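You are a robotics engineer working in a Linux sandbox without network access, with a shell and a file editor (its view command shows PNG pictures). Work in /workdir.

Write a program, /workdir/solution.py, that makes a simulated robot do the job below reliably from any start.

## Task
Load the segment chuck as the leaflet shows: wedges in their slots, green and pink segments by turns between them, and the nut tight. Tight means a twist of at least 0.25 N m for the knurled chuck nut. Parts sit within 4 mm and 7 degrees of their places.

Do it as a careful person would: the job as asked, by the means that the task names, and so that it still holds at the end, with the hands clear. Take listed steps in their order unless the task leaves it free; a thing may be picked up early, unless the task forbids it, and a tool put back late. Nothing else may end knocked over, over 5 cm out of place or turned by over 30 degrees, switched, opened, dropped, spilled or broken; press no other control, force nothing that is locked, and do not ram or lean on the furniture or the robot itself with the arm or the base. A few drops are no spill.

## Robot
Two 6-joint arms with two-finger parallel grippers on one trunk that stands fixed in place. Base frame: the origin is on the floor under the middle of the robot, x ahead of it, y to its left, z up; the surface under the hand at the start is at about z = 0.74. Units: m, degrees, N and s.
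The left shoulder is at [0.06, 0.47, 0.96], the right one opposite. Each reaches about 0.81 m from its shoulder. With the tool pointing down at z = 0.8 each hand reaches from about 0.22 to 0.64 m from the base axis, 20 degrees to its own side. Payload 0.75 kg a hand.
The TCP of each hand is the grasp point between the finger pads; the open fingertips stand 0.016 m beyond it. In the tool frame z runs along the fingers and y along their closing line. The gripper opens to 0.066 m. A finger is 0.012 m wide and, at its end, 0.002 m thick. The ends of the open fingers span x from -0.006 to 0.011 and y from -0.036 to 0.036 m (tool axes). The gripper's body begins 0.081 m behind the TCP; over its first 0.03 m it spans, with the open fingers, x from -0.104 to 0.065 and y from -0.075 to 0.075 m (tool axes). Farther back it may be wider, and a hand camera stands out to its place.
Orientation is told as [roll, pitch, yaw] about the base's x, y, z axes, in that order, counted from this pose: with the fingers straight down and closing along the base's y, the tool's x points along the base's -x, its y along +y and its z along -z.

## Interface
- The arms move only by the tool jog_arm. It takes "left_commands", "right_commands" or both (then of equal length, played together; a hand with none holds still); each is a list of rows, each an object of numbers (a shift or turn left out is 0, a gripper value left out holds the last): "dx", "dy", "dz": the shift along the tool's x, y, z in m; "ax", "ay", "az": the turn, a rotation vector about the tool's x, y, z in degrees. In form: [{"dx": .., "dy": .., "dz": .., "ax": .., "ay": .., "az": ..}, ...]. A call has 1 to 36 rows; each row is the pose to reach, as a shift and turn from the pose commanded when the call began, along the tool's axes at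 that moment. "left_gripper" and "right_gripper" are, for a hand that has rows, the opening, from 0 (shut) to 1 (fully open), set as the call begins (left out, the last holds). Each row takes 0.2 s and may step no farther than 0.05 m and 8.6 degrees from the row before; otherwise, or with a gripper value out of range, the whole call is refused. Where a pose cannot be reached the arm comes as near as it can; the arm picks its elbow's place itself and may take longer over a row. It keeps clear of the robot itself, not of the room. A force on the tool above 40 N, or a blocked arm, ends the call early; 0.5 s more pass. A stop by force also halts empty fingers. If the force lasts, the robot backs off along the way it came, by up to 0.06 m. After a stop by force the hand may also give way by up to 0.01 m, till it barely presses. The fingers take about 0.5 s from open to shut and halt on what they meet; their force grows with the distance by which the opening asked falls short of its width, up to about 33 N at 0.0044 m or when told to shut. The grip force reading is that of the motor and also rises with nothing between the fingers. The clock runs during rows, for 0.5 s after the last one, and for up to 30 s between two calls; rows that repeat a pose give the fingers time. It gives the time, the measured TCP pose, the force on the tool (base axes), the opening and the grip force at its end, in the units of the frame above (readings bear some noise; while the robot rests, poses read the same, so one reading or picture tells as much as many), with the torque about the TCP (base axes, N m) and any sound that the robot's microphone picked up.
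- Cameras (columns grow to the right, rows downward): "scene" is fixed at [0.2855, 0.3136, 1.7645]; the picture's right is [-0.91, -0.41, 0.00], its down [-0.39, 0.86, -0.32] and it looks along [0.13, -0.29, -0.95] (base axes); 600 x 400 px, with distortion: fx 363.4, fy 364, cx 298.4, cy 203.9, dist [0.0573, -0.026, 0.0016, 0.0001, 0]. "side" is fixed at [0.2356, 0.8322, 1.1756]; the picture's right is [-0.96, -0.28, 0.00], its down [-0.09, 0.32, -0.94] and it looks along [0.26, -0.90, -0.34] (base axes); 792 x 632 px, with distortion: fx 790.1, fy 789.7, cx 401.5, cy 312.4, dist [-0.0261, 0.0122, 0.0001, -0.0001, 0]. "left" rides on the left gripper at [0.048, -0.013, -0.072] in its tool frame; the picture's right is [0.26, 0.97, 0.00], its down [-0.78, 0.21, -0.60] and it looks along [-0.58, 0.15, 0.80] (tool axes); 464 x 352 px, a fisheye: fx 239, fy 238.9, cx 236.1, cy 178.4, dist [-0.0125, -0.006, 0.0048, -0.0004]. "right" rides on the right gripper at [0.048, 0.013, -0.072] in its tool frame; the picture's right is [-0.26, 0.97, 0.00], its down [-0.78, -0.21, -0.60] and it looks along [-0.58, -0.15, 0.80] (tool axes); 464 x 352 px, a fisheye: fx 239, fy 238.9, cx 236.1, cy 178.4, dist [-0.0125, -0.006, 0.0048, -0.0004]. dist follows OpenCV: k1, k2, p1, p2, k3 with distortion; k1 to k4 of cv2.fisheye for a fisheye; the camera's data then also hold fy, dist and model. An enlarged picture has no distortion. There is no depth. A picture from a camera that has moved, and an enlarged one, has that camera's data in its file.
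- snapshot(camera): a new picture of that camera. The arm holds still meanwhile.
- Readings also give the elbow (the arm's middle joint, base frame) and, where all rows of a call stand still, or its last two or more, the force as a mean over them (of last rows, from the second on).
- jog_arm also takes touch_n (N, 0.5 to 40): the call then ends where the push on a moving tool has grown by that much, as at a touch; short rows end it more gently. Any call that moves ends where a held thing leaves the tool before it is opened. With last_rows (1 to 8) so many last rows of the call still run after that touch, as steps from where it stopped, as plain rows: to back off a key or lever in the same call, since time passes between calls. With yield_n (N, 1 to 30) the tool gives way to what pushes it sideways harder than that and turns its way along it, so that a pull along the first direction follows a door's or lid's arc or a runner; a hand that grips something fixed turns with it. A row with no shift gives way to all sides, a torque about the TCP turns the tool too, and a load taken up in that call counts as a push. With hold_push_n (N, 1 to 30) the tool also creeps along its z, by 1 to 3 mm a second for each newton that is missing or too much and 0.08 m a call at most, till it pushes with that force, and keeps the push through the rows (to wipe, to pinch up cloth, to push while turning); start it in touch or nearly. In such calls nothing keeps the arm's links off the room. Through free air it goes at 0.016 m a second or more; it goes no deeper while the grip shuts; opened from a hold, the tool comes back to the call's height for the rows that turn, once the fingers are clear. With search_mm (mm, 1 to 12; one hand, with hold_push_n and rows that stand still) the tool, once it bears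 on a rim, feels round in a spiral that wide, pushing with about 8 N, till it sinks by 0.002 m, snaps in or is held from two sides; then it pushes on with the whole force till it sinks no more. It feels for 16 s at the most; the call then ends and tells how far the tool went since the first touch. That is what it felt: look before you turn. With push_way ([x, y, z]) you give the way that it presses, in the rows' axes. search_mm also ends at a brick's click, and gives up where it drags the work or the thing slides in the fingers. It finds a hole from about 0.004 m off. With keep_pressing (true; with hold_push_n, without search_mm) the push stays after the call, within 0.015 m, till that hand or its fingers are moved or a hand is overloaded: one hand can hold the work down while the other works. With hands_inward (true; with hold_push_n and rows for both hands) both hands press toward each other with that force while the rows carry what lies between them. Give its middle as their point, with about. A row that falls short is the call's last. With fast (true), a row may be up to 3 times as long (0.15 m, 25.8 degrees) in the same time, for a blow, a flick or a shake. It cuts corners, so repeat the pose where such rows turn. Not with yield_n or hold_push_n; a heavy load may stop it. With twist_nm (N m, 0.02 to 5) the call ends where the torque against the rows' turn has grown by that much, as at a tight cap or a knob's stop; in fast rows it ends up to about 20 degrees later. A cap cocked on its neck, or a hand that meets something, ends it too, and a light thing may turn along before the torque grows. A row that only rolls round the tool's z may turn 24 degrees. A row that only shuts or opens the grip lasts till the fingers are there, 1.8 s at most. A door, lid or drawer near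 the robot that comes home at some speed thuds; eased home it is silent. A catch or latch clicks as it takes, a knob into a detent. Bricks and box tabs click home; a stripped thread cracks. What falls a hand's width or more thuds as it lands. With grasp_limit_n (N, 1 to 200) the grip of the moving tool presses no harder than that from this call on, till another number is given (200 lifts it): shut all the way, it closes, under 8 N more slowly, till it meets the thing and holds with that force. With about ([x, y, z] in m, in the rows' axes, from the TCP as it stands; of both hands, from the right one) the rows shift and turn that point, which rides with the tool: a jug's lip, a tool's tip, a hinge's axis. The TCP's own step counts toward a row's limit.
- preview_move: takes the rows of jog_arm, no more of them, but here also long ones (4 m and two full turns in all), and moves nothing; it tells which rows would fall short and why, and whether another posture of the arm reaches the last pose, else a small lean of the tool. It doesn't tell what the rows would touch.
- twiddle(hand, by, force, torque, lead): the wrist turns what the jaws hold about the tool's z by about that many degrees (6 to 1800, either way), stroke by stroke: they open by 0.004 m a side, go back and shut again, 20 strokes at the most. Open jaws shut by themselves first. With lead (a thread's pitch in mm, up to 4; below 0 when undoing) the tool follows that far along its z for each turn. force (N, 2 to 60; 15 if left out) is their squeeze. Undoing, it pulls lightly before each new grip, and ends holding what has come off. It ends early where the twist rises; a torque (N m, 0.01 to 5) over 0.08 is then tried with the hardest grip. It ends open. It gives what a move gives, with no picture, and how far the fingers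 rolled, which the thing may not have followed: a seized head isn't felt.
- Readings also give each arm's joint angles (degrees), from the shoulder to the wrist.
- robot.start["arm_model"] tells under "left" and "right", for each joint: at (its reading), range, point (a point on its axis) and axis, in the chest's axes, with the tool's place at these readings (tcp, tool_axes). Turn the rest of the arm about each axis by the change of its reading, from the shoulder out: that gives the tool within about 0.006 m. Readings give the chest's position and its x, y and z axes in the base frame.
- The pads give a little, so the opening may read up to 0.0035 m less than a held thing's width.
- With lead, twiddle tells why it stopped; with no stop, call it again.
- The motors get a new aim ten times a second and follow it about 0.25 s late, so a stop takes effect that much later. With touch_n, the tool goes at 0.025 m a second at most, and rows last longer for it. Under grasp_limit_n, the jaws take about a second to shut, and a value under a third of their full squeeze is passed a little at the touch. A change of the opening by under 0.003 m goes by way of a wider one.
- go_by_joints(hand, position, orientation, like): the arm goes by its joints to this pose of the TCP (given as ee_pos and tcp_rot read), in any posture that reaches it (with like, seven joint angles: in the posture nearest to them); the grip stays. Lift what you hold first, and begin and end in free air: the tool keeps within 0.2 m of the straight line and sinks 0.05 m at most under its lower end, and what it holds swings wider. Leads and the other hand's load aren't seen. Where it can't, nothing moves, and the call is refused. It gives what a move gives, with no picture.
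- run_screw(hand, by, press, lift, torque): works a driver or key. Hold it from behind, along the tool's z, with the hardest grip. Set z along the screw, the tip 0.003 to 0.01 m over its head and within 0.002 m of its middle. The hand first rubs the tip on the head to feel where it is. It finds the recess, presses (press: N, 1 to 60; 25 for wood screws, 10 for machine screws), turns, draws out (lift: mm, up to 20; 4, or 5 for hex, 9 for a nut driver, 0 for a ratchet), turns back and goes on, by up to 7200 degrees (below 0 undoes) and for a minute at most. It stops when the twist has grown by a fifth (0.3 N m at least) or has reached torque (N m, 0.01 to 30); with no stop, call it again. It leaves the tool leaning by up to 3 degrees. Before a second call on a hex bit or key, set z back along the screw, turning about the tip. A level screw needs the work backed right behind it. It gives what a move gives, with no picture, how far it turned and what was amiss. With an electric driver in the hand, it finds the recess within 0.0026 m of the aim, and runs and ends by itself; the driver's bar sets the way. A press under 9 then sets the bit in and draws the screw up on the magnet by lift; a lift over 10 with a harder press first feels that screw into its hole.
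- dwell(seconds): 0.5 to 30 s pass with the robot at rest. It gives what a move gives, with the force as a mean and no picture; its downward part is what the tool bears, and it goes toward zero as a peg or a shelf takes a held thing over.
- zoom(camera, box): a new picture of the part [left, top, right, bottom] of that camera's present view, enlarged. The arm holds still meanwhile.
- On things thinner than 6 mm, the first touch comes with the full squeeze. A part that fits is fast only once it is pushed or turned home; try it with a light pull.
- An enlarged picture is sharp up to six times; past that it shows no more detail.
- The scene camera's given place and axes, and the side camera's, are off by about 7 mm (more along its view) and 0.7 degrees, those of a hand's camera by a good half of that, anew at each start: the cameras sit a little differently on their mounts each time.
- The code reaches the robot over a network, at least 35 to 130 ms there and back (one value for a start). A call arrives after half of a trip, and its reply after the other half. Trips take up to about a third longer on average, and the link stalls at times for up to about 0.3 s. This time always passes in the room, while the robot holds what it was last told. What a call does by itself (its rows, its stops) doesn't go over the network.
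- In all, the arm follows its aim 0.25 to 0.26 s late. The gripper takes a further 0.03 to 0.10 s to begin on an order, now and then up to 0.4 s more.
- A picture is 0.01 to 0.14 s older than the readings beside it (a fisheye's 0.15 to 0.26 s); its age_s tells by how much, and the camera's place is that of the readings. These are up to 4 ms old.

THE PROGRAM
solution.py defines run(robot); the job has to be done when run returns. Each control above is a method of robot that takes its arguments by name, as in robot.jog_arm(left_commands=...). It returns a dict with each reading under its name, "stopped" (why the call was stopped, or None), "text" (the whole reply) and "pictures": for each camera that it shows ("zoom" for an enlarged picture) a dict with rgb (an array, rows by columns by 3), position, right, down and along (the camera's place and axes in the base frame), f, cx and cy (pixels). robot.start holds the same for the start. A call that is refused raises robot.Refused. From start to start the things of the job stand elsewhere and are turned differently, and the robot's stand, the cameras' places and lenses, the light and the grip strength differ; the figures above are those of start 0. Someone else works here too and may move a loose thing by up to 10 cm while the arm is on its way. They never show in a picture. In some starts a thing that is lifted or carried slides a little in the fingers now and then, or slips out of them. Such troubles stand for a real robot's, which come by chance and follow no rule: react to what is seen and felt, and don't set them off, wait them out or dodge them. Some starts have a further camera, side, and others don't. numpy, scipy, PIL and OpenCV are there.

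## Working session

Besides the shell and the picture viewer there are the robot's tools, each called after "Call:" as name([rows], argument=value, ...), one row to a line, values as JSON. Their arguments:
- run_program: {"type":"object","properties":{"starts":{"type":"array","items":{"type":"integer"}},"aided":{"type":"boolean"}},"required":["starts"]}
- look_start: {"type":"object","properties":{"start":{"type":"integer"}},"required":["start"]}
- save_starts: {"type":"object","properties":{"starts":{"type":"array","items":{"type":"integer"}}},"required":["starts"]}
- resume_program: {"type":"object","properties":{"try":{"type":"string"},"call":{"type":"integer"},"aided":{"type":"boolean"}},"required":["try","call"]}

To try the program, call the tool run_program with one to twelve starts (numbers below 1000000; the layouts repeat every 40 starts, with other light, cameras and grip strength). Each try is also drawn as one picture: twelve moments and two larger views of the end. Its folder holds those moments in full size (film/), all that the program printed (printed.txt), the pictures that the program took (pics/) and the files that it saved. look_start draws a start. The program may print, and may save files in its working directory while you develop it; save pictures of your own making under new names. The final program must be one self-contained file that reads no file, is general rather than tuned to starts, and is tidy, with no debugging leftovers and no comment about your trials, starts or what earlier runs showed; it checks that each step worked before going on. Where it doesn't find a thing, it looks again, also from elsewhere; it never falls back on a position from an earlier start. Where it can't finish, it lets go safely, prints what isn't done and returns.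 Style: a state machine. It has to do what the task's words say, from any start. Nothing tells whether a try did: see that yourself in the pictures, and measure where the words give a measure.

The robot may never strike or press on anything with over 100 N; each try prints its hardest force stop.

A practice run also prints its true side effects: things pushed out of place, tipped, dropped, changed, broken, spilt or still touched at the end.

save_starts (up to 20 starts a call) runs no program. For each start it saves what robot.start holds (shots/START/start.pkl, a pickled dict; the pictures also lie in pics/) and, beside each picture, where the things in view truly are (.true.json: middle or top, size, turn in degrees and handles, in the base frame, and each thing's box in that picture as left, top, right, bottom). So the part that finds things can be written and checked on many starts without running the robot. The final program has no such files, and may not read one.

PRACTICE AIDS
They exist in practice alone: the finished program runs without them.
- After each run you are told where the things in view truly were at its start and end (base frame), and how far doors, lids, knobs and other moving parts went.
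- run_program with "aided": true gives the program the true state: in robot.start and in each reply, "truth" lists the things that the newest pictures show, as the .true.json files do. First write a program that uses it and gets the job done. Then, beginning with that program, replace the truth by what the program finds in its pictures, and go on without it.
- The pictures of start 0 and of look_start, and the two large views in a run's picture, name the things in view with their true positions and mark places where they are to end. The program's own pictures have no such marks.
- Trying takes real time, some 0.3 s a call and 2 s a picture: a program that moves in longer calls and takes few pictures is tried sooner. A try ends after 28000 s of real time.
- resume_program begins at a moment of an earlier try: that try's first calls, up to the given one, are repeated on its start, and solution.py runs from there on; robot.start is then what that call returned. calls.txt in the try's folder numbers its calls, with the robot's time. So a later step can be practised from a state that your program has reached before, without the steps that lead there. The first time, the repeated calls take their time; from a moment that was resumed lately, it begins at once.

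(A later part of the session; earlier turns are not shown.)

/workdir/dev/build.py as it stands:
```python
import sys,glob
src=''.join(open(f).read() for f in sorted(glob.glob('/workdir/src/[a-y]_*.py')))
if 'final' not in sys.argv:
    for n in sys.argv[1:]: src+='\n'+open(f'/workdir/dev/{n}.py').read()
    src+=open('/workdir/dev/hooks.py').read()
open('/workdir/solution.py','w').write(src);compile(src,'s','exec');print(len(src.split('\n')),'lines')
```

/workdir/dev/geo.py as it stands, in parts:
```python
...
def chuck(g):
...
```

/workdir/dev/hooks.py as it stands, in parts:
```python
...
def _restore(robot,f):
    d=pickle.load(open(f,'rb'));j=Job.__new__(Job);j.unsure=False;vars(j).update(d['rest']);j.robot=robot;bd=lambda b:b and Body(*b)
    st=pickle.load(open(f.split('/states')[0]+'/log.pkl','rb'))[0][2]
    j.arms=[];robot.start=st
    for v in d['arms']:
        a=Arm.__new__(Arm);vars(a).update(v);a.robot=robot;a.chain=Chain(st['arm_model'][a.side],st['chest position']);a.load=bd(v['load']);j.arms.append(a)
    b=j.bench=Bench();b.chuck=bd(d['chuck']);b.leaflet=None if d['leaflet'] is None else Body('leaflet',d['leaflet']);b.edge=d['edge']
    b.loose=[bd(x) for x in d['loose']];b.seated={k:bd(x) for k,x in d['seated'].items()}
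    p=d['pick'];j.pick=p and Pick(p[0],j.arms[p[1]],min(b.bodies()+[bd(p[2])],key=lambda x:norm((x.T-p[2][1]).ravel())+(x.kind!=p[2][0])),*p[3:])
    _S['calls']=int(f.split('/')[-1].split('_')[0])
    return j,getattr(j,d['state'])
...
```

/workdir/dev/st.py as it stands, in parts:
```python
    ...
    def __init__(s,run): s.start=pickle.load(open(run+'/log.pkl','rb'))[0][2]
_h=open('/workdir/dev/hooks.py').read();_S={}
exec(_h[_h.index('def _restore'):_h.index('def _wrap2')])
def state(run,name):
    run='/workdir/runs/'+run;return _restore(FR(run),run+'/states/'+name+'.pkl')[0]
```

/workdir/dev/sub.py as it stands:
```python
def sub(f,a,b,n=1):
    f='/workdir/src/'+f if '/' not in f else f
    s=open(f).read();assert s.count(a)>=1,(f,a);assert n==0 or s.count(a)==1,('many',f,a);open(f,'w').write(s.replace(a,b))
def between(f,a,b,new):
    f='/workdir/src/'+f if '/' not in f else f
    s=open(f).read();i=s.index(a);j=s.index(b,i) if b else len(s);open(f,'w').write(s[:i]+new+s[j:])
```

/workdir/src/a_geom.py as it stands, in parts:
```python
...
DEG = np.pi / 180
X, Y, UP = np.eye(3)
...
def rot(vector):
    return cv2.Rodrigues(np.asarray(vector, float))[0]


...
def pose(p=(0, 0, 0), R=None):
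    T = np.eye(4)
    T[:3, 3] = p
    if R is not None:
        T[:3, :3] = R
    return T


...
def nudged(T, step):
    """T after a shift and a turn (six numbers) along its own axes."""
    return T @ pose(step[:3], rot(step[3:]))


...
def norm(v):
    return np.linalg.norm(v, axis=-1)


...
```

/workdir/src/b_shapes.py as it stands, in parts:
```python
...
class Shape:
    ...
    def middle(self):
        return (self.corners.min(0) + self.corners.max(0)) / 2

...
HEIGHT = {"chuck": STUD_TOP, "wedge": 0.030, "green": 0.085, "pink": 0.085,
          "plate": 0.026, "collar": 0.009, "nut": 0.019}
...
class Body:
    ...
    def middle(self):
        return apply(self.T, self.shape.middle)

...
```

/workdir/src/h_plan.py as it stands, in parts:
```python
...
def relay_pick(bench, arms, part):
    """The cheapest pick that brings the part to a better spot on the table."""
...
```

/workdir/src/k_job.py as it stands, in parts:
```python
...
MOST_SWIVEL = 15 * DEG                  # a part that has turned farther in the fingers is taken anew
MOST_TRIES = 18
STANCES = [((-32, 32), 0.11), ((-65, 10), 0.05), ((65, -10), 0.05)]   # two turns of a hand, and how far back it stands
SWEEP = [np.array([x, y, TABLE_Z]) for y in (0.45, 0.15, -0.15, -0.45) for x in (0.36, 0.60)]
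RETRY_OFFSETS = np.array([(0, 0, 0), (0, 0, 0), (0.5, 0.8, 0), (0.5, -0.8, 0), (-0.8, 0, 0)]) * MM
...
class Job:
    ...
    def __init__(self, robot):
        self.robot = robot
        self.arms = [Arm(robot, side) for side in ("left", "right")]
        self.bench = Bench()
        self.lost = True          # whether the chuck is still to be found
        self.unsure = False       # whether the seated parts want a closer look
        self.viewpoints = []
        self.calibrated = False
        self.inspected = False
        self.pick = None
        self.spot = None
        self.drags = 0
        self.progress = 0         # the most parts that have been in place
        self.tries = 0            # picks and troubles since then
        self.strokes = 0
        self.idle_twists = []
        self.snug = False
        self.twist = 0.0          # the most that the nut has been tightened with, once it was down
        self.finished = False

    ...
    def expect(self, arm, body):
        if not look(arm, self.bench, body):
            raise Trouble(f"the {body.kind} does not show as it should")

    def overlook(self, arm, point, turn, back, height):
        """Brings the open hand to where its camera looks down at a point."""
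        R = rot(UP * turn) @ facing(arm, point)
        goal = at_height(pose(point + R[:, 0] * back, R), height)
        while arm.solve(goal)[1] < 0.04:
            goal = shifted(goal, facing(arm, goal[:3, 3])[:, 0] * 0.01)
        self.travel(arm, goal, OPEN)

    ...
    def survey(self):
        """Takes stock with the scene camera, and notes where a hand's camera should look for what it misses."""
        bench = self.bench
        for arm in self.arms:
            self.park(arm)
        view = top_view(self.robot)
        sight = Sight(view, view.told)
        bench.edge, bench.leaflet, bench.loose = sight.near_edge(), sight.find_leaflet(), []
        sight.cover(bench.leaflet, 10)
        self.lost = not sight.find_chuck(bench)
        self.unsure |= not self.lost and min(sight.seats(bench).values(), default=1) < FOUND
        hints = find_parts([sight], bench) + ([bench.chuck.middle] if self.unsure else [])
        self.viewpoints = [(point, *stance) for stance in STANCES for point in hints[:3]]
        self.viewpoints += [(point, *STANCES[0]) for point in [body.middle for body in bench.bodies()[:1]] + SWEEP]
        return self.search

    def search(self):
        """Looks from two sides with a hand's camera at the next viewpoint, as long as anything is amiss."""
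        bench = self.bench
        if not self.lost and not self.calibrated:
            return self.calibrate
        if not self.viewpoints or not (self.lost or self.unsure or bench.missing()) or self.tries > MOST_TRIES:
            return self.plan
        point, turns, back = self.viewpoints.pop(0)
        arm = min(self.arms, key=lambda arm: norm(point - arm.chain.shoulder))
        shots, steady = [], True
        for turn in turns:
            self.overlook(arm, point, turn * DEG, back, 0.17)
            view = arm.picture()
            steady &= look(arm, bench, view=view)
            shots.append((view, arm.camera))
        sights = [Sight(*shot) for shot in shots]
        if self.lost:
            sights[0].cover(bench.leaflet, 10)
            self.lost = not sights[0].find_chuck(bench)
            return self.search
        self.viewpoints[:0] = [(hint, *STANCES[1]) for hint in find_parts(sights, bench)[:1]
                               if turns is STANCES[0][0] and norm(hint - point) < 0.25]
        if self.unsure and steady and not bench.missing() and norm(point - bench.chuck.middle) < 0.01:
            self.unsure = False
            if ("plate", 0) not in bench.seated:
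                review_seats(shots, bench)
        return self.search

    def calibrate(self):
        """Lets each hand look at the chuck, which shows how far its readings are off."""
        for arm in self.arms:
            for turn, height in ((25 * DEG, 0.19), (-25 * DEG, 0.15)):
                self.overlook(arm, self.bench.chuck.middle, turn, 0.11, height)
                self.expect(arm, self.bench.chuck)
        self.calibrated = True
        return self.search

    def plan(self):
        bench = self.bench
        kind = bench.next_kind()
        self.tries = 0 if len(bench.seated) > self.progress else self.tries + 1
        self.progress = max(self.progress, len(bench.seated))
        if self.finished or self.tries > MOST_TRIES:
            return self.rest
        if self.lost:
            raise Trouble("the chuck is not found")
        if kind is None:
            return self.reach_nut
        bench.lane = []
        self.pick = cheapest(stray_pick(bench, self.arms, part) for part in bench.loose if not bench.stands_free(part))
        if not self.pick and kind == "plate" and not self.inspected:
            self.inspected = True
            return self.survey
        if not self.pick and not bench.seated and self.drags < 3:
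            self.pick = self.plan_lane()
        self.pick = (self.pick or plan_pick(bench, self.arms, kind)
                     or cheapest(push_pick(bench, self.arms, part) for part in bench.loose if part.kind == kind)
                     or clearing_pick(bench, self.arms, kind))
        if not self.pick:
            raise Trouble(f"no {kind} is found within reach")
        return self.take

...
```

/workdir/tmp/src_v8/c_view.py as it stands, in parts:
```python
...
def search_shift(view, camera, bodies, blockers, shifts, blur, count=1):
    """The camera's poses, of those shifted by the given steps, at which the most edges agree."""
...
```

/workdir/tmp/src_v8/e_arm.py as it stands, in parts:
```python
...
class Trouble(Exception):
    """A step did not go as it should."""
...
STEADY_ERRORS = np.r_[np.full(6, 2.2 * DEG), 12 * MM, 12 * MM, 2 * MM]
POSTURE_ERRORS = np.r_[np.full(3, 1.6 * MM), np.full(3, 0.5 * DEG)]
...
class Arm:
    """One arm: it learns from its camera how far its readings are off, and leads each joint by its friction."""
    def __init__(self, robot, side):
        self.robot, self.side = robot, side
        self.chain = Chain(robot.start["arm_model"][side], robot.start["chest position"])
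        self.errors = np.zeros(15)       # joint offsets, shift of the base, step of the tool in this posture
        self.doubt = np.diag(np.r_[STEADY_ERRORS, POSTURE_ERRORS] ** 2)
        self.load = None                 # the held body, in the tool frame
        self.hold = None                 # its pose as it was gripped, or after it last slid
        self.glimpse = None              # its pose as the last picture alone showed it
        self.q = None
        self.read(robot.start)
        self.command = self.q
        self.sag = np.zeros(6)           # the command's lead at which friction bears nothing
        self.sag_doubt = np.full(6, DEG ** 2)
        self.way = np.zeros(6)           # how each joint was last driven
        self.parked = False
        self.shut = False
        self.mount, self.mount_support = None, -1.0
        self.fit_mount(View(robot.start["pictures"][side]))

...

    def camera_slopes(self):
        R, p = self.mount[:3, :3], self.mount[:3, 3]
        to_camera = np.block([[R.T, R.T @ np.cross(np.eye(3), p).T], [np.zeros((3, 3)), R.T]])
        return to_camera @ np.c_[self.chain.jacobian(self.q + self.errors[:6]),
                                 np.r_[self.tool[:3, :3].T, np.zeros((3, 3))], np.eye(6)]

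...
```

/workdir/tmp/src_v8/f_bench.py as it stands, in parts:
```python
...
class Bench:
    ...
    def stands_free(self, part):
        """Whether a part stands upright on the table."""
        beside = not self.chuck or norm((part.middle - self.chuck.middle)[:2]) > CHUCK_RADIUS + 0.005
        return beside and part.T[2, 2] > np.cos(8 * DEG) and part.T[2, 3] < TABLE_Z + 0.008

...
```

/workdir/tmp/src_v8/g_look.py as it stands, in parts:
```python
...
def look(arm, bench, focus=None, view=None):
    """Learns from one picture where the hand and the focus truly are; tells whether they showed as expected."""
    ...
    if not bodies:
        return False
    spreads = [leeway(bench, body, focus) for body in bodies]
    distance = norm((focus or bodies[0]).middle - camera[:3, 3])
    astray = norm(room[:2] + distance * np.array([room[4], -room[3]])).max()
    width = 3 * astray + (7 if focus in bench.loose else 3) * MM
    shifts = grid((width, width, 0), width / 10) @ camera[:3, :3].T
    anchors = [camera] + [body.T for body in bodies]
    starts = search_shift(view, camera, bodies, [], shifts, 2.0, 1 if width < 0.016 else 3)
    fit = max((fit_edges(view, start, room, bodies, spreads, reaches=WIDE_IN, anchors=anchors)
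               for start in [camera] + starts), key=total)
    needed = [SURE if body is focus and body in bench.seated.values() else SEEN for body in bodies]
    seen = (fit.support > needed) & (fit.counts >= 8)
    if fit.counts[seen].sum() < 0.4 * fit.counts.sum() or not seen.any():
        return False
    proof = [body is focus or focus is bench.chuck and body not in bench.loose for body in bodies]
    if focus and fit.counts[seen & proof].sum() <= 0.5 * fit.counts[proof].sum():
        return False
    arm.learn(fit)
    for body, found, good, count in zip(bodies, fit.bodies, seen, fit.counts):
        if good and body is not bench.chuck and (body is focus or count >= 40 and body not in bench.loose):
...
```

```bash
cd /workdir/dev && cat sub.py && python3 - <<'E'
from sub import *
sub('g_look.py','''    starts = search_shift(view, camera, bodies, [], shifts, 2.0, 1 if width < 0.016 else 3)
''','''    starts = search_shift(view, camera, bodies, [], shifts, 2.0, 1 if width < 0.016 else 3)
    for away, roll in itertools.product((0, -1, 1), (0, -1.2, 1.2, -2.4, 2.4)) if width > 0.04 else []:
        guess = nudged(camera, norm(room) * (0, 0, away, 0, 0, roll))
        starts += search_shift(view, guess, bodies, [], shifts, 2.0)
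''')
sub('k_job.py','''        for arm in self.arms:
            for turn, height in ((25 * DEG, 0.19), (-25 * DEG, 0.15)):
                self.overlook(arm, self.bench.chuck.middle, turn, 0.11, height)
                self.expect(arm, self.bench.chuck)
        self.calibrated = True
''','''        for arm in self.arms:
            arm.forget()
            good = 0
            for turn, back, height in FIRST_LOOKS:
                if good < 2:
                    self.overlook(arm, self.bench.chuck.middle, turn * DEG, back, height)
                    good += look(arm, self.bench, self.bench.chuck)
            if good < 2:
                raise Trouble("the chuck does not show as it should")
        self.calibrated = True
''')
sub('k_job.py','''SWEEP = ''','''FIRST_LOOKS = [(25, 0.11, 0.19), (-25, 0.11, 0.15), (0, 0.07, 0.20), (50, 0.08, 0.17), (-50, 0.08, 0.17)]
SWEEP = ''')
sub('e_arm.py','''        self.errors = np.zeros(15)       # joint offsets, shift of the base, step of the tool in this posture
        self.doubt = np.diag(np.r_[STEADY_ERRORS, POSTURE_ERRORS] ** 2)
''','''        self.forget()
''')
sub('e_arm.py','''    def camera_slopes(self):
''','''    def forget(self):
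        self.errors = np.zeros(15)       # joint offsets, shift of the base, step of the tool in this posture
        self.doubt = np.diag(np.r_[STEADY_ERRORS, POSTURE_ERRORS] ** 2)

    def camera_slopes(self):
''')
E
cd .. && sed -n 1,40p src/a_geom.py | grep -n -A6 "def norm"; sed -n 150,270p src/e_arm.py; grep -n "def find_chuck" -A32 src/i_find.py; grep -n "def route" -A3 src/h_plan.py | head -1; cat src/f_bench.py | sed -n 50,173p
```

```text
def sub(f,a,b,n=1):
    f='/workdir/src/'+f if '/' not in f else f
    s=open(f).read();assert s.count(a)>=1,(f,a);assert n==0 or s.count(a)==1,('many',f,a);open(f,'w').write(s.replace(a,b))
def between(f,a,b,new):
    f='/workdir/src/'+f if '/' not in f else f
    s=open(f).read();i=s.index(a);j=s.index(b,i) if b else len(s);open(f,'w').write(s[:i]+new+s[j:])

    def send(self, commands, gap=None):
        """Runs the motors through these joint angles; a gap is set as they start."""
        fingers = {} if gap is None else {self.side + "_gripper": float(np.clip(gap / OPEN, 0, 1))}
        self.shut = self.shut if gap is None else gap == 0
        while len(commands):
            start = self.chain.forward(self.command)
            steps = [np.zeros(6)]
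            while len(commands) and len(steps) <= 36 and norm(steps[-1][3:]) < 140 * DEG:
                jump = difference(start, self.chain.forward(commands[0])) - steps[-1]
                share = 1 / max(1, np.ceil(norm(jump[:3]) / 0.049), np.ceil(norm(jump[3:]) / (8.4 * DEG)))
                self.command = self.command + (commands[0] - self.command) * share
                steps.append(difference(start, self.chain.forward(self.command)).round(9))
                commands = commands[1:] if share == 1 else commands
            rows = [dict(zip(ROW_KEYS, map(float, np.r_[step[:3], step[3:] / DEG]))) for step in steps[1:]]
            reply = self.robot.jog_arm(**{self.side + "_commands": rows}, **fingers)
            self.read(reply)
            fingers = {}
            if reply["stopped"] or "out of reach" in reply["text"]:
                self.forget_command()
            if reply["stopped"]:
                raise Trouble(f"the {self.side} arm {reply['stopped']}")

    def forget_command(self):
        """For when the robot has set the motors' aim by itself."""
        self.command, self.way = self.q + self.sag, np.zeros(6)
        self.sag_doubt[:] = DEG ** 2

    def follow(self, path, gap=None, lead=0):
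        """Moves the joints through these readings, each led by its friction in the way that it turns."""
        commands, last, play = [], self.q, self.play
        self.way = np.zeros(6)
        for q in path:
            turns = abs(q - last) > LEAST_TURN
            self.way = np.where(turns, np.sign(q - last), self.way)
            last = np.where(turns, q, last)
            commands.append(np.clip(q + self.sag + play * self.way + lead, *self.chain.limits.T))
        self.sag_doubt += (0.04 * DEG) ** 2 + (0.03 * norm(path[-1] - self.q)) ** 2
        self.parked = False
        self.send(commands, gap)

    def hang_free(self):
        """Learns the sag from where the joints came to rest, with nothing but friction holding them back."""
        lead, play = self.command - self.q, self.play
        gain = abs(self.way) * self.sag_doubt / (self.sag_doubt + SCATTER ** 2)
        self.sag += gain * (lead - play * self.way - self.sag)
        self.sag = np.clip(self.sag, lead - play - 2 * SCATTER, lead + play + 2 * SCATTER)
        self.sag_doubt *= 1 - gain
        astray = np.where(abs(self.sag) > MOST_SAG, self.sag, 0)
        self.command, self.sag = self.command - astray, self.sag - astray

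    def relax(self):
        """Takes the push off the tool without moving it."""
        self.send(np.linspace(self.command, self.q + self.sag, 4)[1:])

    def within_reach(self, T):
        """The pose, drawn toward the shoulder as far as it is too distant."""
        inward = unit((self.chain.shoulder - T[:3, 3]) * (1, 1, 0))
        for _ in range(4):
            T = shifted(T, inward * max(0, 4 * MM - self.solve(T)[1]))
        return T

    def line(self, start, goal, stride):
        """Joint readings along a straight line, easing in and out."""
        a, b = (self.solve(self.within_reach(T))[0] for T in (start, goal))
        samples = [self.true_pose(q) for q in np.linspace(a, b, 7)]
        turn = sum(norm(difference(A, B)[3:]) for A, B in zip(samples, samples[1:]))
        way = goal[:3, 3] - start[:3, 3]
        poses = [pose(start[:3, 3] + way * share, self.true_pose(a + (b - a) * share)[:3, :3])
                 for share in eased(max(norm(way) / stride, turn / (7 * DEG)))]
        return [self.solve(self.within_reach(T))[0] for T in poses]

    def path(self, goals, stride):
        return [q for start, goal in zip([self.tool, *goals], goals) for q in self.line(start, goal, stride)]

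    def move(self, *goals, stride=SLOW, gap=None):
        """Goes through free air by way of these poses."""
        self.follow(self.path(goals, stride), gap)
        self.hang_free()

    def miss(self, goal, point=(0, 0, 0)):
        """How far the tool's point is from its goal; heights count by half and a degree counts as a millimetre."""
        shift = (apply(goal, point) - apply(self.tool, point)) * (1, 1, 0.5)
        return max(norm(shift), norm(difference(self.tool, goal)[3:]) / DEG * MM)

    def settle(self, goal, tolerance, point=(0, 0, 0), tries=2):
        for _ in range(tries):
            if self.miss(goal, point) > tolerance:
                self.move(goal)

    def sink(self, goal, enough=1.5 * MM):
        """Goes down to a pose, unless it comes to bear on something before; gives the height that is left."""
        aim = goal
        for _ in range(3):
            self.follow(self.path([aim], SLOW))
            left = (self.tool - goal)[2, 3]
            if self.bears:
                break
            self.hang_free()
            if left < enough:
                break
            aim = shifted(goal, -UP * left / 2)
        return left

    def grip(self, gap):
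        self.send([self.command], gap)
        self.sag_doubt += (0.5 * DEG) ** 2

    def roll(self, angle, step, twist=None):
        """Turns the last joint alone; tells whether the given twist has stopped it."""
        rows = [{"az": float(angle * share / DEG)} for share in eased(abs(angle) / step)]
        reply = self.robot.jog_arm(**{self.side + "_commands": rows}, **({"twist_nm": twist} if twist else {}))
        self.read(reply)
        self.command = self.command + np.eye(6)[5] * angle
        if reply["stopped"]:
            self.forget_command()
            if "torque grew" not in reply["stopped"]:
                raise Trouble(f"the {self.side} arm {reply['stopped']}")
        return bool(reply["stopped"])


158:    def find_chuck(self, bench):
159-        """Looks for the chuck with the parts that it holds; tells whether it shows."""
160-        load = [part.at(inverse(bench.chuck.T) @ part.T) for part in bench.seated.values()]
161-        chuck = Body("chuck", flat_pose(0, 0, yaw_of(bench.chuck.T) if bench.chuck else 0))
162-        turns = np.arange(-180, 180, 6) * DEG if load else np.arange(-30, 30, 6) * DEG
163-        for seed in itertools.islice(self.seeds("any", 0.06), 3):
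164-            chuck = self.moved_to(chuck, seed, chuck.middle[2])
165-            for reach in (0.4, 0.1):
166-                chuck = self.slide("any", chuck, reach)[1]
167-            poses = [chuck.T @ pose(R=rot(UP * turn)) for turn in turns]
168-            if load:
169-                agreement = [np.mean([self.votes_on_top(part.at(T @ part.T)) for part in load]) for T in poses]
170-                poses = [poses[np.argmax(agreement - 0.05 * abs(turns))]]
171-            support, T = max((self.fit_chuck(T, load) for T in poses), key=lambda found: found[0])
172-            if support > SEEN:
173-                bench.move_chuck(T)
174-                return True
175-        return False
176-
177-    def votes_on_top(self, part, others=()):
178-        top = part.shape.corners[part.shape.corners[:, 2] > HEIGHT[part.kind] - MM]
179-        points = apply(part.T, 0.7 * top + 0.3 * top.mean(0))
180-        votes = sample(self.votes[COLOUR[part.kind]], self.pixels(points)[None])[0]
181-        return (votes * unhidden(points, self.camera[:3, 3], others, part)).mean()
182-
183-    def fit_chuck(self, T, load):
184-        back = inverse(self.camera)
185-        bodies = [Body("chuck", T)] + [part.at(T @ part.T) for part in load]
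186-        room = spread((6 * MM, 6 * MM, 0), (0, 0, 5 * DEG), apply(back, T[:3, 3]), back[:3, :3])
187-        fit = fit_edges(self.view, self.camera, room, bodies, [FIXED] * len(bodies), reaches=WIDE_IN)
188-        return total(fit) / max(fit.counts.sum(), 60), self.camera @ inverse(fit.camera) @ T
189-
190-    def seats(self, bench):
349:def route(arm, bench, goal):
        self.loose = []
        self.seated = {}
        self.lane = []        # the chuck along the way that it is to be slid
        self.mishaps = []     # tool poses at which something has gone wrong

    def bodies(self, without=None):
        return [body for body in [self.chuck, *self.seated.values(), *self.loose] if body and body is not without]

    def obstacles(self, without=None):
        return self.bodies(without) + [self.leaflet] * bool(self.leaflet)

    def missing(self):
        return Counter(ORDER) - Counter(body.kind for body in self.bodies())

    def stands_free(self, part):
        """Whether a part stands upright on the table."""
        beside = not self.chuck or norm((part.middle - self.chuck.middle)[:2]) > CHUCK_RADIUS + 0.005
        return beside and part.T[2, 2] > np.cos(8 * DEG) and part.T[2, 3] < TABLE_Z + 0.008

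    def add(self, part):
        place = self.chuck and self.place_of(part)
        if place:
            self.seated[place] = part
        else:
            self.loose.append(part)

    def move_chuck(self, T):
        """Puts the chuck, and what it holds, at a pose, unless it is about there."""
        if not self.chuck:
            self.chuck = Body("chuck", T)
        step = difference(self.chuck.T, T)
        if norm(step[:3]) > 2.5 * MM or norm(step[3:]) > 2 * DEG:
            motion = T @ inverse(self.chuck.T)
            for body in [self.chuck, *self.seated.values()]:
                body.T = motion @ body.T

    def place_pose(self, place):
        """The pose of a part in its place; a segment's is midway between the wedges as they lie."""
        T = self.chuck.T @ PLACES[place].pose
        beside = [self.seated.get(("slot", (place[1] + n) % 6)) for n in (0, 1)]
        if place[0] == "pocket" and all(beside):
            offsets = [difference(self.place_pose(("slot", (place[1] + n) % 6)), wedge.T)
                       for n, wedge in enumerate(beside)]
            T = T @ pose((0, np.mean([step[1] + 0.012 * step[5] for step in offsets]), 0))
        return T

    def place_of(self, part):
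        """The place that a part sits in, if any."""
        places = [place for place, body in self.seated.items() if body is part] or self.free_places(part.kind)
        for place in places:
            step = difference(self.chuck.T @ PLACES[place].pose @ pose(part.shape.middle),
                              part.T @ pose(part.shape.middle))
            if part.kind == "nut":
                step[2] -= np.clip(step[2], 0, STUD_TOP - COLLAR_TOP)
            tilt = np.arccos(min(part.T[2, 2], 1)) if part.kind in ROUND else norm(step[3:])
            if norm(step[:3]) < 3.5 * MM and tilt < 5 * DEG:
                return place
        return None

    def next_kind(self):
        missing = list(ORDER)
        for body in self.seated.values():
            missing.remove(body.kind)
        return missing[0] if missing else None

    def free_places(self, kind):
        if kind in ROUND:
            return [(kind, 0)]
        if kind == "wedge":
            return [("slot", k) for k in range(6) if ("slot", k) not in self.seated]
        taken = [(k, body.kind) for (name, k), body in self.seated.items() if name == "pocket"]
        return [("pocket", k) for k in range(6) if ("pocket", k) not in self.seated
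                and all(((k - other) % 2 == 0) == (kind == colour) for other, colour in taken)]

    def shyness(self, tools):
        """A cost for tool poses that are like those at which something has gone wrong."""
        return sum(5 * np.exp(-norm(tools[:, :3, 3] - T[:3, 3]) / 0.02 - norm(tools[:, :3, 2] - T[:3, 2]) / 0.25)
                   for T in self.mishaps)

    def room(self, points, without=None):
        """Each point's distance from the nearest thing or edge of the table."""
        gaps = [body.distance(points) for body in self.obstacles(without) + self.lane]
        return np.min(gaps + [points[:, 0] - self.edge], 0)


def box_points(x, y, z):
    """Points on the lower face and the sides of a box in the tool frame."""
    axes = [np.linspace(a, b, int((b - a) / 0.013) + 2) for a, b in (x, y, z)]
    points = np.array(list(itertools.product(*axes)))
    return points[np.isin(points[:, 0], x) | np.isin(points[:, 1], y) | (points[:, 2] == z[1])]


HAND_BODY = np.concatenate([box_points((-0.025, 0.025), (-0.079, 0.079), (-0.100, -0.075)),
                            box_points((-0.040, 0.024), (-0.033, 0.033), (-0.190, -0.110)),
                            box_points((-0.115, -0.045), (-0.028, 0.028), (-0.120, -0.098)),
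                            box_points((0.040, 0.071), (-0.030, 0.030), (-0.090, -0.066))])


def finger_points(side):
    outlines = [finger_outline(side, rise * MM) for rise in (0, 3, 6, 10, 15, 21, 28, 36, 44, 52, 60)]
    middles = [(outline + np.roll(outline, 1, 0)) / 2 for outline in outlines]
    root = box_points((-0.030, 0.031), (0.004, 0.036), (-0.070, -0.044)) * (1, side, 1)
    return np.concatenate(outlines + middles + [root])


FINGER_POINTS = {side: finger_points(side) for side in (-1, 1)}


def hand_points(gap):
    return np.concatenate([FINGER_POINTS[side] + (0, side * gap / 2, 0) for side in (-1, 1)] + [HAND_BODY])


def clearance(tools, points, obstacles, enough=0.04):
    """For each tool pose, how far these points of the tool stay from the obstacles, and from the table."""
    placed = np.einsum("nij,pj->npi", tools[:, :3, :3], points) + tools[:, None, :3, 3]
    gaps = np.full(placed.shape[:2], enough)
    for body in obstacles:
        near = norm(placed - body.middle) < body.shape.radius + enough
        near &= placed[..., 2] < apply(body.T, body.shape.corners)[:, 2].max() + enough
        if near.any():
            gaps[near] = np.minimum(gaps[near], body.distance(placed[near]))
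    return gaps.min(1), placed[..., 2].min(1) - TABLE_Z
```

```bash
cd /workdir/dev && python3 - <<'E'
from sub import *
between('k_job.py','    def calibrate(self):','    def plan(self):','''    def calibrate(self):
        """Lets a hand look at the chuck from two sides, which shows how far its readings are off."""
        arm, chuck = min(self.arms, key=lambda arm: arm.trust), self.bench.chuck
        arm.forget()
        good = 0
        for turn, back in FIRST_LOOKS:
            self.overlook(arm, chuck.middle, turn * DEG, back, 0.15 if good else 0.19)
            good += look(arm, self.bench, chuck)
            if good == 2:
                arm.trust = FULL_TRUST
                return self.search
        raise Trouble("the chuck does not show as it should")

''')
sub('k_job.py','''FIRST_LOOKS = [(25, 0.11, 0.19), (-25, 0.11, 0.15), (0, 0.07, 0.20), (50, 0.08, 0.17), (-50, 0.08, 0.17)]
''','''FIRST_LOOKS = [(25, 0.11), (-25, 0.11), (0, 0.07), (50, 0.08), (-50, 0.08)]
''')
sub('k_job.py','''MOST_TRIES = 18
''','''MOST_TRIES = 18
FULL_TRUST = 3
''')
sub('k_job.py','''        self.calibrated = False
''','')
sub('k_job.py','''        if not self.lost and not self.calibrated:
''','''        if not self.lost and min(arm.trust for arm in self.arms) <= 0:
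''')
sub('k_job.py','''        if not look(arm, self.bench, body):
            raise Trouble(f"the {body.kind} does not show as it should")
''','''        if not look(arm, self.bench, body):
            arm.trust -= 1
            raise Trouble(f"the {body.kind} does not show as it should")
        arm.trust = FULL_TRUST
''')
sub('e_arm.py','''        self.forget()
''','''        self.forget()
        self.trust = 0                   # how many looks in a row may fail before it is calibrated anew
''')
sub('/workdir/dev/hooks.py','a=Arm.__new__(Arm);vars(a)','a=Arm.__new__(Arm);a.trust=3;vars(a)')
E
ls ../runs/031_start313/states | head -30 | tr '\n' ' '; cat > t11.py <<'E'
from st import *
j=state(sys.argv[1],sys.argv[2]);b=j.bench
for part in b.loose:
    if not b.stands_free(part):
        T0=part.T
        for T in (T0,T0@pose(UP*HEIGHT[part.kind],rot(X*np.pi))):
            part.T=T;p=relay_pick(b,j.arms,part);print(part.kind,part.middle.round(3),T[:3,2].round(2),p and (round(p.cost,1),p.arm.side,p.width))
E
python3 t11.py 031_start313 425_plan; grep -n -B12 -A6 "'wedge', \[.*, 90, True" ../runs/026_start277/out.txt | cut -c1-230 | head -40
```

```text
0_survey.pkl 119_plan.pkl 124_recover.pkl 128_survey.pkl 138_plan.pkl 147_seat.pkl 161_plan.pkl 169_seat.pkl 170_recover.pkl 174_survey.pkl 185_plan.pkl 194_seat.pkl 209_plan.pkl 20_plan.pkl 217_seat.pkl 252_plan.pkl 261_seat.pkl 262_recover.pkl 266_survey.pkl 277_plan.pkl 286_seat.pkl 299_plan.pkl 29_set_down.pkl 310_seat.pkl 325_plan.pkl 336_seat.pkl 353_plan.pkl 361_seat.pkl 37_plan.pkl 386_plan.pkl pink [0.37 0.05 0.8 ] [-0.34 -0.92  0.18] None
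pink [0.37 0.05 0.8 ] [ 0.34  0.92 -0.18] (np.float64(29.1), 'left', np.float64(0.064))
167-  !! call 162 stopped in row 11 (right hand): the held thing left the tool; the commanded pose is now the measured one []
168-Trouble: the right arm stopped in row 11 (right hand): the held thing left the tool; the commanded pose is now the measured one.
169-== recover t=251.3 c162 
170-    mv c166 7r to [ 502.5 -229.5  171.6] err [-1.2 -1.  -5.6] dq [ 0.  -2.4 -2.4  1.1  4.6 -1.6] eq [-0.04  0.42  0.32  0.03 -0.13 -0.78] F [-1.2, 0.8, -1.8] g 19.9
171-== survey t=256.3 c166 
172-    mv c168 38r to [ 231.  -644.5  250.3] err [ 0.6 -4.7  1. ] dq [-72.1 -41.3  33.2  13.1  28.2 146.7] eq [ 0.79  0.77 -0.85 -1.98  0.3   2.06] F [-1.4, 1.4, -1.0] g 19.9
173-  found 10 [] missing {'wedge': 1} hints [[0.53, -0.26]] unsure False lost False chuck [0.358, -0.016] edge 0.226 1.9s
174-== search t=265.1 c177 
175-    mv c178 17r to [ 420.9 -251.8  174.5] err [-0.1 -7.   4.5] dq [ 70.7  38.1 -31.5   2.3  -6.9  32.1] eq [-1.24 -0.87  0.47  1.09  0.54 -1.2 ] F [-3.4, -2.6, -0.5] g 65.6
176-  look 37 c179 r  cam [ 0.6  0.2  0.5  0.2 -0.3  0.3] ch0.75/117 we0.90/47 we0.87/70 0.1s
177-    mv c180 15r to [ 468.6 -350.   167.7] err [ 0.   1.3 -2.7] dq [-13.9   1.2  -1.   -0.9  -0.4 -78.4] eq [ 0.23  0.28  0.1  -0.15 -0.34  0.15] F [-3.7, -1.1, 0.2] g 65.6
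178-  look 38 c181 r  cam [ 0.5  0.  -0.1 -0.2  0.1  0. ] we0.87/113 nu0.76/53 co0.78/130 0.1s
179:  found 1 [('wedge', [0.537, -0.258, 0.75], 90, True)] missing {} hints [] unsure False lost False chuck [0.358, -0.016] edge 0.226 0.3s
180-  truth [('wedge', [0.557, -0.26, 0.75], 90)]
181-== search t=277.1 c181 
182-  seated ('slot', 2) [-0.1 -0.6 -0.2  0.1  0.5 -0.1]
183-  truth in chuck we(r64 a-121 z16 t0) we(r63 a1 z16 t0) we(r64 a-60 z16 t0) we(r64 a59 z16 t0)
184-== plan t=277.1 c181 
185-== take t=277.1 c181 ('right', 'wedge', array([ 0.52, -0.27]), None, 'lean', 1, 'w', np.float64(0.03), 'cost', np.float64(111.7))
```

```bash
cd /workdir && echo 'LIMIT=100' > dev/short.py && python3 dev/build.py short && awk 'length>120' src/*.py | wc -l
```

```text
2407 lines
0
```

Call:
run_program(starts=[321,313], aided=true)

```text
start 321: the program ran to its end; ended at 103 s after 66 calls; force stops 0; side effects: none; picture: runs/032_start321/film.png
truly, at the start (base frame, m): chuck body middle [0.411, 0.049, 0.787], turned -140.0 degrees; brass wedge middle [0.537, -0.132, 0.755], turned -158.0 degrees; coarse grinding segment middle [0.528, 0.222, 0.782], turned -90.0 degrees; brass wedge middle [0.522, -0.195, 0.755], turned 5.0 degrees; fine grinding segment middle [0.395, 0.255, 0.782], turned -167.0 degrees; brass wedge middle [0.595, -0.293, 0.755], turned -13.0 degrees; coarse grinding segment middle [0.529, 0.29, 0.782], turned 180.0 degrees; brass wedge middle [0.411, -0.134, 0.755], turned -1.0 degrees; fine grinding segment middle [0.293, 0.243, 0.782], turned 167.0 degrees; brass wedge middle [0.373, -0.208, 0.755], turned -68.0 degrees; coarse grinding segment middle [0.522, 0.392, 0.782], turned -153.0 degrees; brass wedge middle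 [0.467, -0.29, 0.755], turned -148.0 degrees; fine grinding segment middle [0.423, 0.382, 0.782], turned -167.0 degrees; clamp plate middle [0.3, 0.425, 0.753], turned -27.0 degrees; thrust collar middle [0.469, -0.385, 0.744], turned -14.0 degrees; knurled chuck nut middle [0.271, -0.228, 0.749], turned 66.0 degrees
truly, at the end (base frame, m): chuck body middle [0.376, 0.002, 0.787], turned -141.0 degrees; brass wedge middle [0.537, -0.132, 0.755], turned -158.0 degrees; coarse grinding segment middle [0.528, 0.222, 0.782], turned -90.0 degrees; brass wedge middle [0.522, -0.195, 0.755], turned 5.0 degrees; fine grinding segment middle [0.395, 0.255, 0.782], turned -167.0 degrees; brass wedge middle [0.595, -0.293, 0.755], turned -13.0 degrees; coarse grinding segment middle [0.529, 0.29, 0.782], turned 180.0 degrees; brass wedge middle [0.411, -0.134, 0.755], turned -1.0 degrees; fine grinding segment middle [0.293, 0.243, 0.782], turned 167.0 degrees; brass wedge middle [0.373, -0.208, 0.755], turned -68.0 degrees; coarse grinding segment middle [0.522, 0.392, 0.782], turned -153.0 degrees; brass wedge middle [0.327, -0.039, 0.771], turned -141.0 degrees; fine grinding segment middle [0.423, 0.382, 0.782], turned -167.0 degrees; clamp plate middle [0.3, 0.425, 0.753], turned -27.0 degrees; thrust collar middle [0.469, -0.385, 0.744], turned -14.0 degrees; knurled chuck nut middle [0.271, -0.228, 0.749], turned 66.0 degrees
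TIME LIMIT; Not done: 5 wedge not in place, 3 green not in place, 3 pink not in place, 1 plate not in; END ---pp- [1. 0.] BAD wedge:151mm/137 green:194mm/159 wedge:191mm/86 pink:182mm/124;

start 313: the program ran to its end; ended at 107 s after 65 calls; force stops 0; side effects: none; picture: runs/032_start313/film.png
truly, at the start (base frame, m): chuck body middle [0.465, 0.015, 0.787], turned 169.0 degrees; brass wedge middle [0.546, -0.172, 0.755], turned -1.0 degrees; coarse grinding segment middle [0.473, 0.203, 0.782], turned 165.0 degrees; brass wedge middle [0.482, -0.162, 0.755], turned -81.0 degrees; fine grinding segment middle [0.36, 0.206, 0.782], turned 177.0 degrees; brass wedge middle [0.549, -0.331, 0.755], turned -32.0 degrees; coarse grinding segment middle [0.573, 0.191, 0.782], turned 115.0 degrees; brass wedge middle [0.381, -0.144, 0.755], turned 7.0 degrees; fine grinding segment middle [0.48, 0.302, 0.782], turned -163.0 degrees; brass wedge middle [0.445, -0.254, 0.755], turned -2.0 degrees; coarse grinding segment middle [0.594, 0.367, 0.782], turned 169.0 degrees; brass wedge middle [0.401, -0.367, 0.755], turned 2.0 degrees; fine grinding segment middle [0.447, 0.388, 0.782], turned -165.0 degrees; clamp plate middle [0.32, 0.419, 0.753], turned -38.0 degrees; thrust collar middle [0.311, 0.004, 0.744], turned 106.0 degrees; knurled chuck nut middle [0.279, -0.227, 0.749], turned 82.0 degrees
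truly, at the end (base frame, m): chuck body middle [0.381, -0.001, 0.787], turned 164.0 degrees; brass wedge middle [0.546, -0.172, 0.755], turned -1.0 degrees; coarse grinding segment middle [0.473, 0.203, 0.782], turned 165.0 degrees; brass wedge middle [0.482, -0.162, 0.755], turned -81.0 degrees; fine grinding segment middle [0.36, 0.206, 0.782], turned 177.0 degrees; brass wedge middle [0.549, -0.331, 0.755], turned -32.0 degrees; coarse grinding segment middle [0.573, 0.191, 0.782], turned 115.0 degrees; brass wedge middle [0.381, -0.144, 0.755], turned 7.0 degrees; fine grinding segment middle [0.48, 0.302, 0.782], turned -163.0 degrees; brass wedge middle [0.445, -0.254, 0.755], turned -2.0 degrees; coarse grinding segment middle [0.594, 0.367, 0.782], turned 169.0 degrees; brass wedge middle [0.401, -0.367, 0.755], turned 2.0 degrees; fine grinding segment middle [0.447, 0.388, 0.782], turned -165.0 degrees; clamp plate middle [0.32, 0.419, 0.753], turned -38.0 degrees; thrust collar middle [0.292, -0.139, 0.744], turned 116.0 degrees; knurled chuck nut middle [0.279, -0.227, 0.749], turned 82.0 degrees
TIME LIMIT; Not done: 6 wedge not in place, 3 green not in place, 3 pink not in place, 1 plate not in; END ----p-  BAD wedge:186mm/75 green:148mm/91 wedge:132mm/5 pink:140mm/103;
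```

```bash
cd /workdir && grep -h "look [1-4] " runs/032_*/out.txt | cut -c1-130; python3 dev/build.py lim
```

```text
  look 1 c13 l  cam [-17.3  -8.7 -18.    3.5   3.5  -8.5] ch0.78/767 pi0.92/165 pi0.91/52 nu0.87/88 co0.94/125 2.1s
  look 2 c15 l  cam [-0.2 -0.4  1.2 -0.   0.1 -0.2] ch0.76/733 gr0.87/102 gr0.89/163 we0.89/153 we0.87/65 0.2s
  look 3 c18 r  cam [ 10.3 -15.2 -16.8  -1.2   2.7  -4.5] ch0.80/788 we0.98/105 we0.99/54 we0.84/118 co0.95/93 1.7s
  look 4 c20 r  cam [ 0.6 -1.7  2.7 -0.3  0.4  0.1] ch0.79/740 gr0.59/163 we0.87/88 we0.90/120 we0.94/118 co0.89/125 0.2s
  look 1 c13 l  cam [-15.3  -9.8 -13.9   0.4   0.9  -3.5] ch0.78/835 pl0.97/52 pi0.93/153 pi0.87/169 pi0.92/119 2.1s
  look 2 c15 l  cam [-1.3 -1.7  0.5  0.3  0.3  0.1] ch0.76/732 gr0.89/160 gr0.98/48 pi0.82/52 we0.92/119 0.2s
  look 3 c18 r  cam [  8.6 -11.1 -13.    0.6  -0.4  -0.4] ch0.76/786 we0.93/120 we0.94/125 we0.85/97 1.5s
  look 4 c20 r  cam [ 0.2 -2.7 -0.6  0.2 -0.4 -0.4] ch0.74/716 gr0.90/169 we0.94/86 we0.85/120 we0.92/120 0.2s
2407 lines
```

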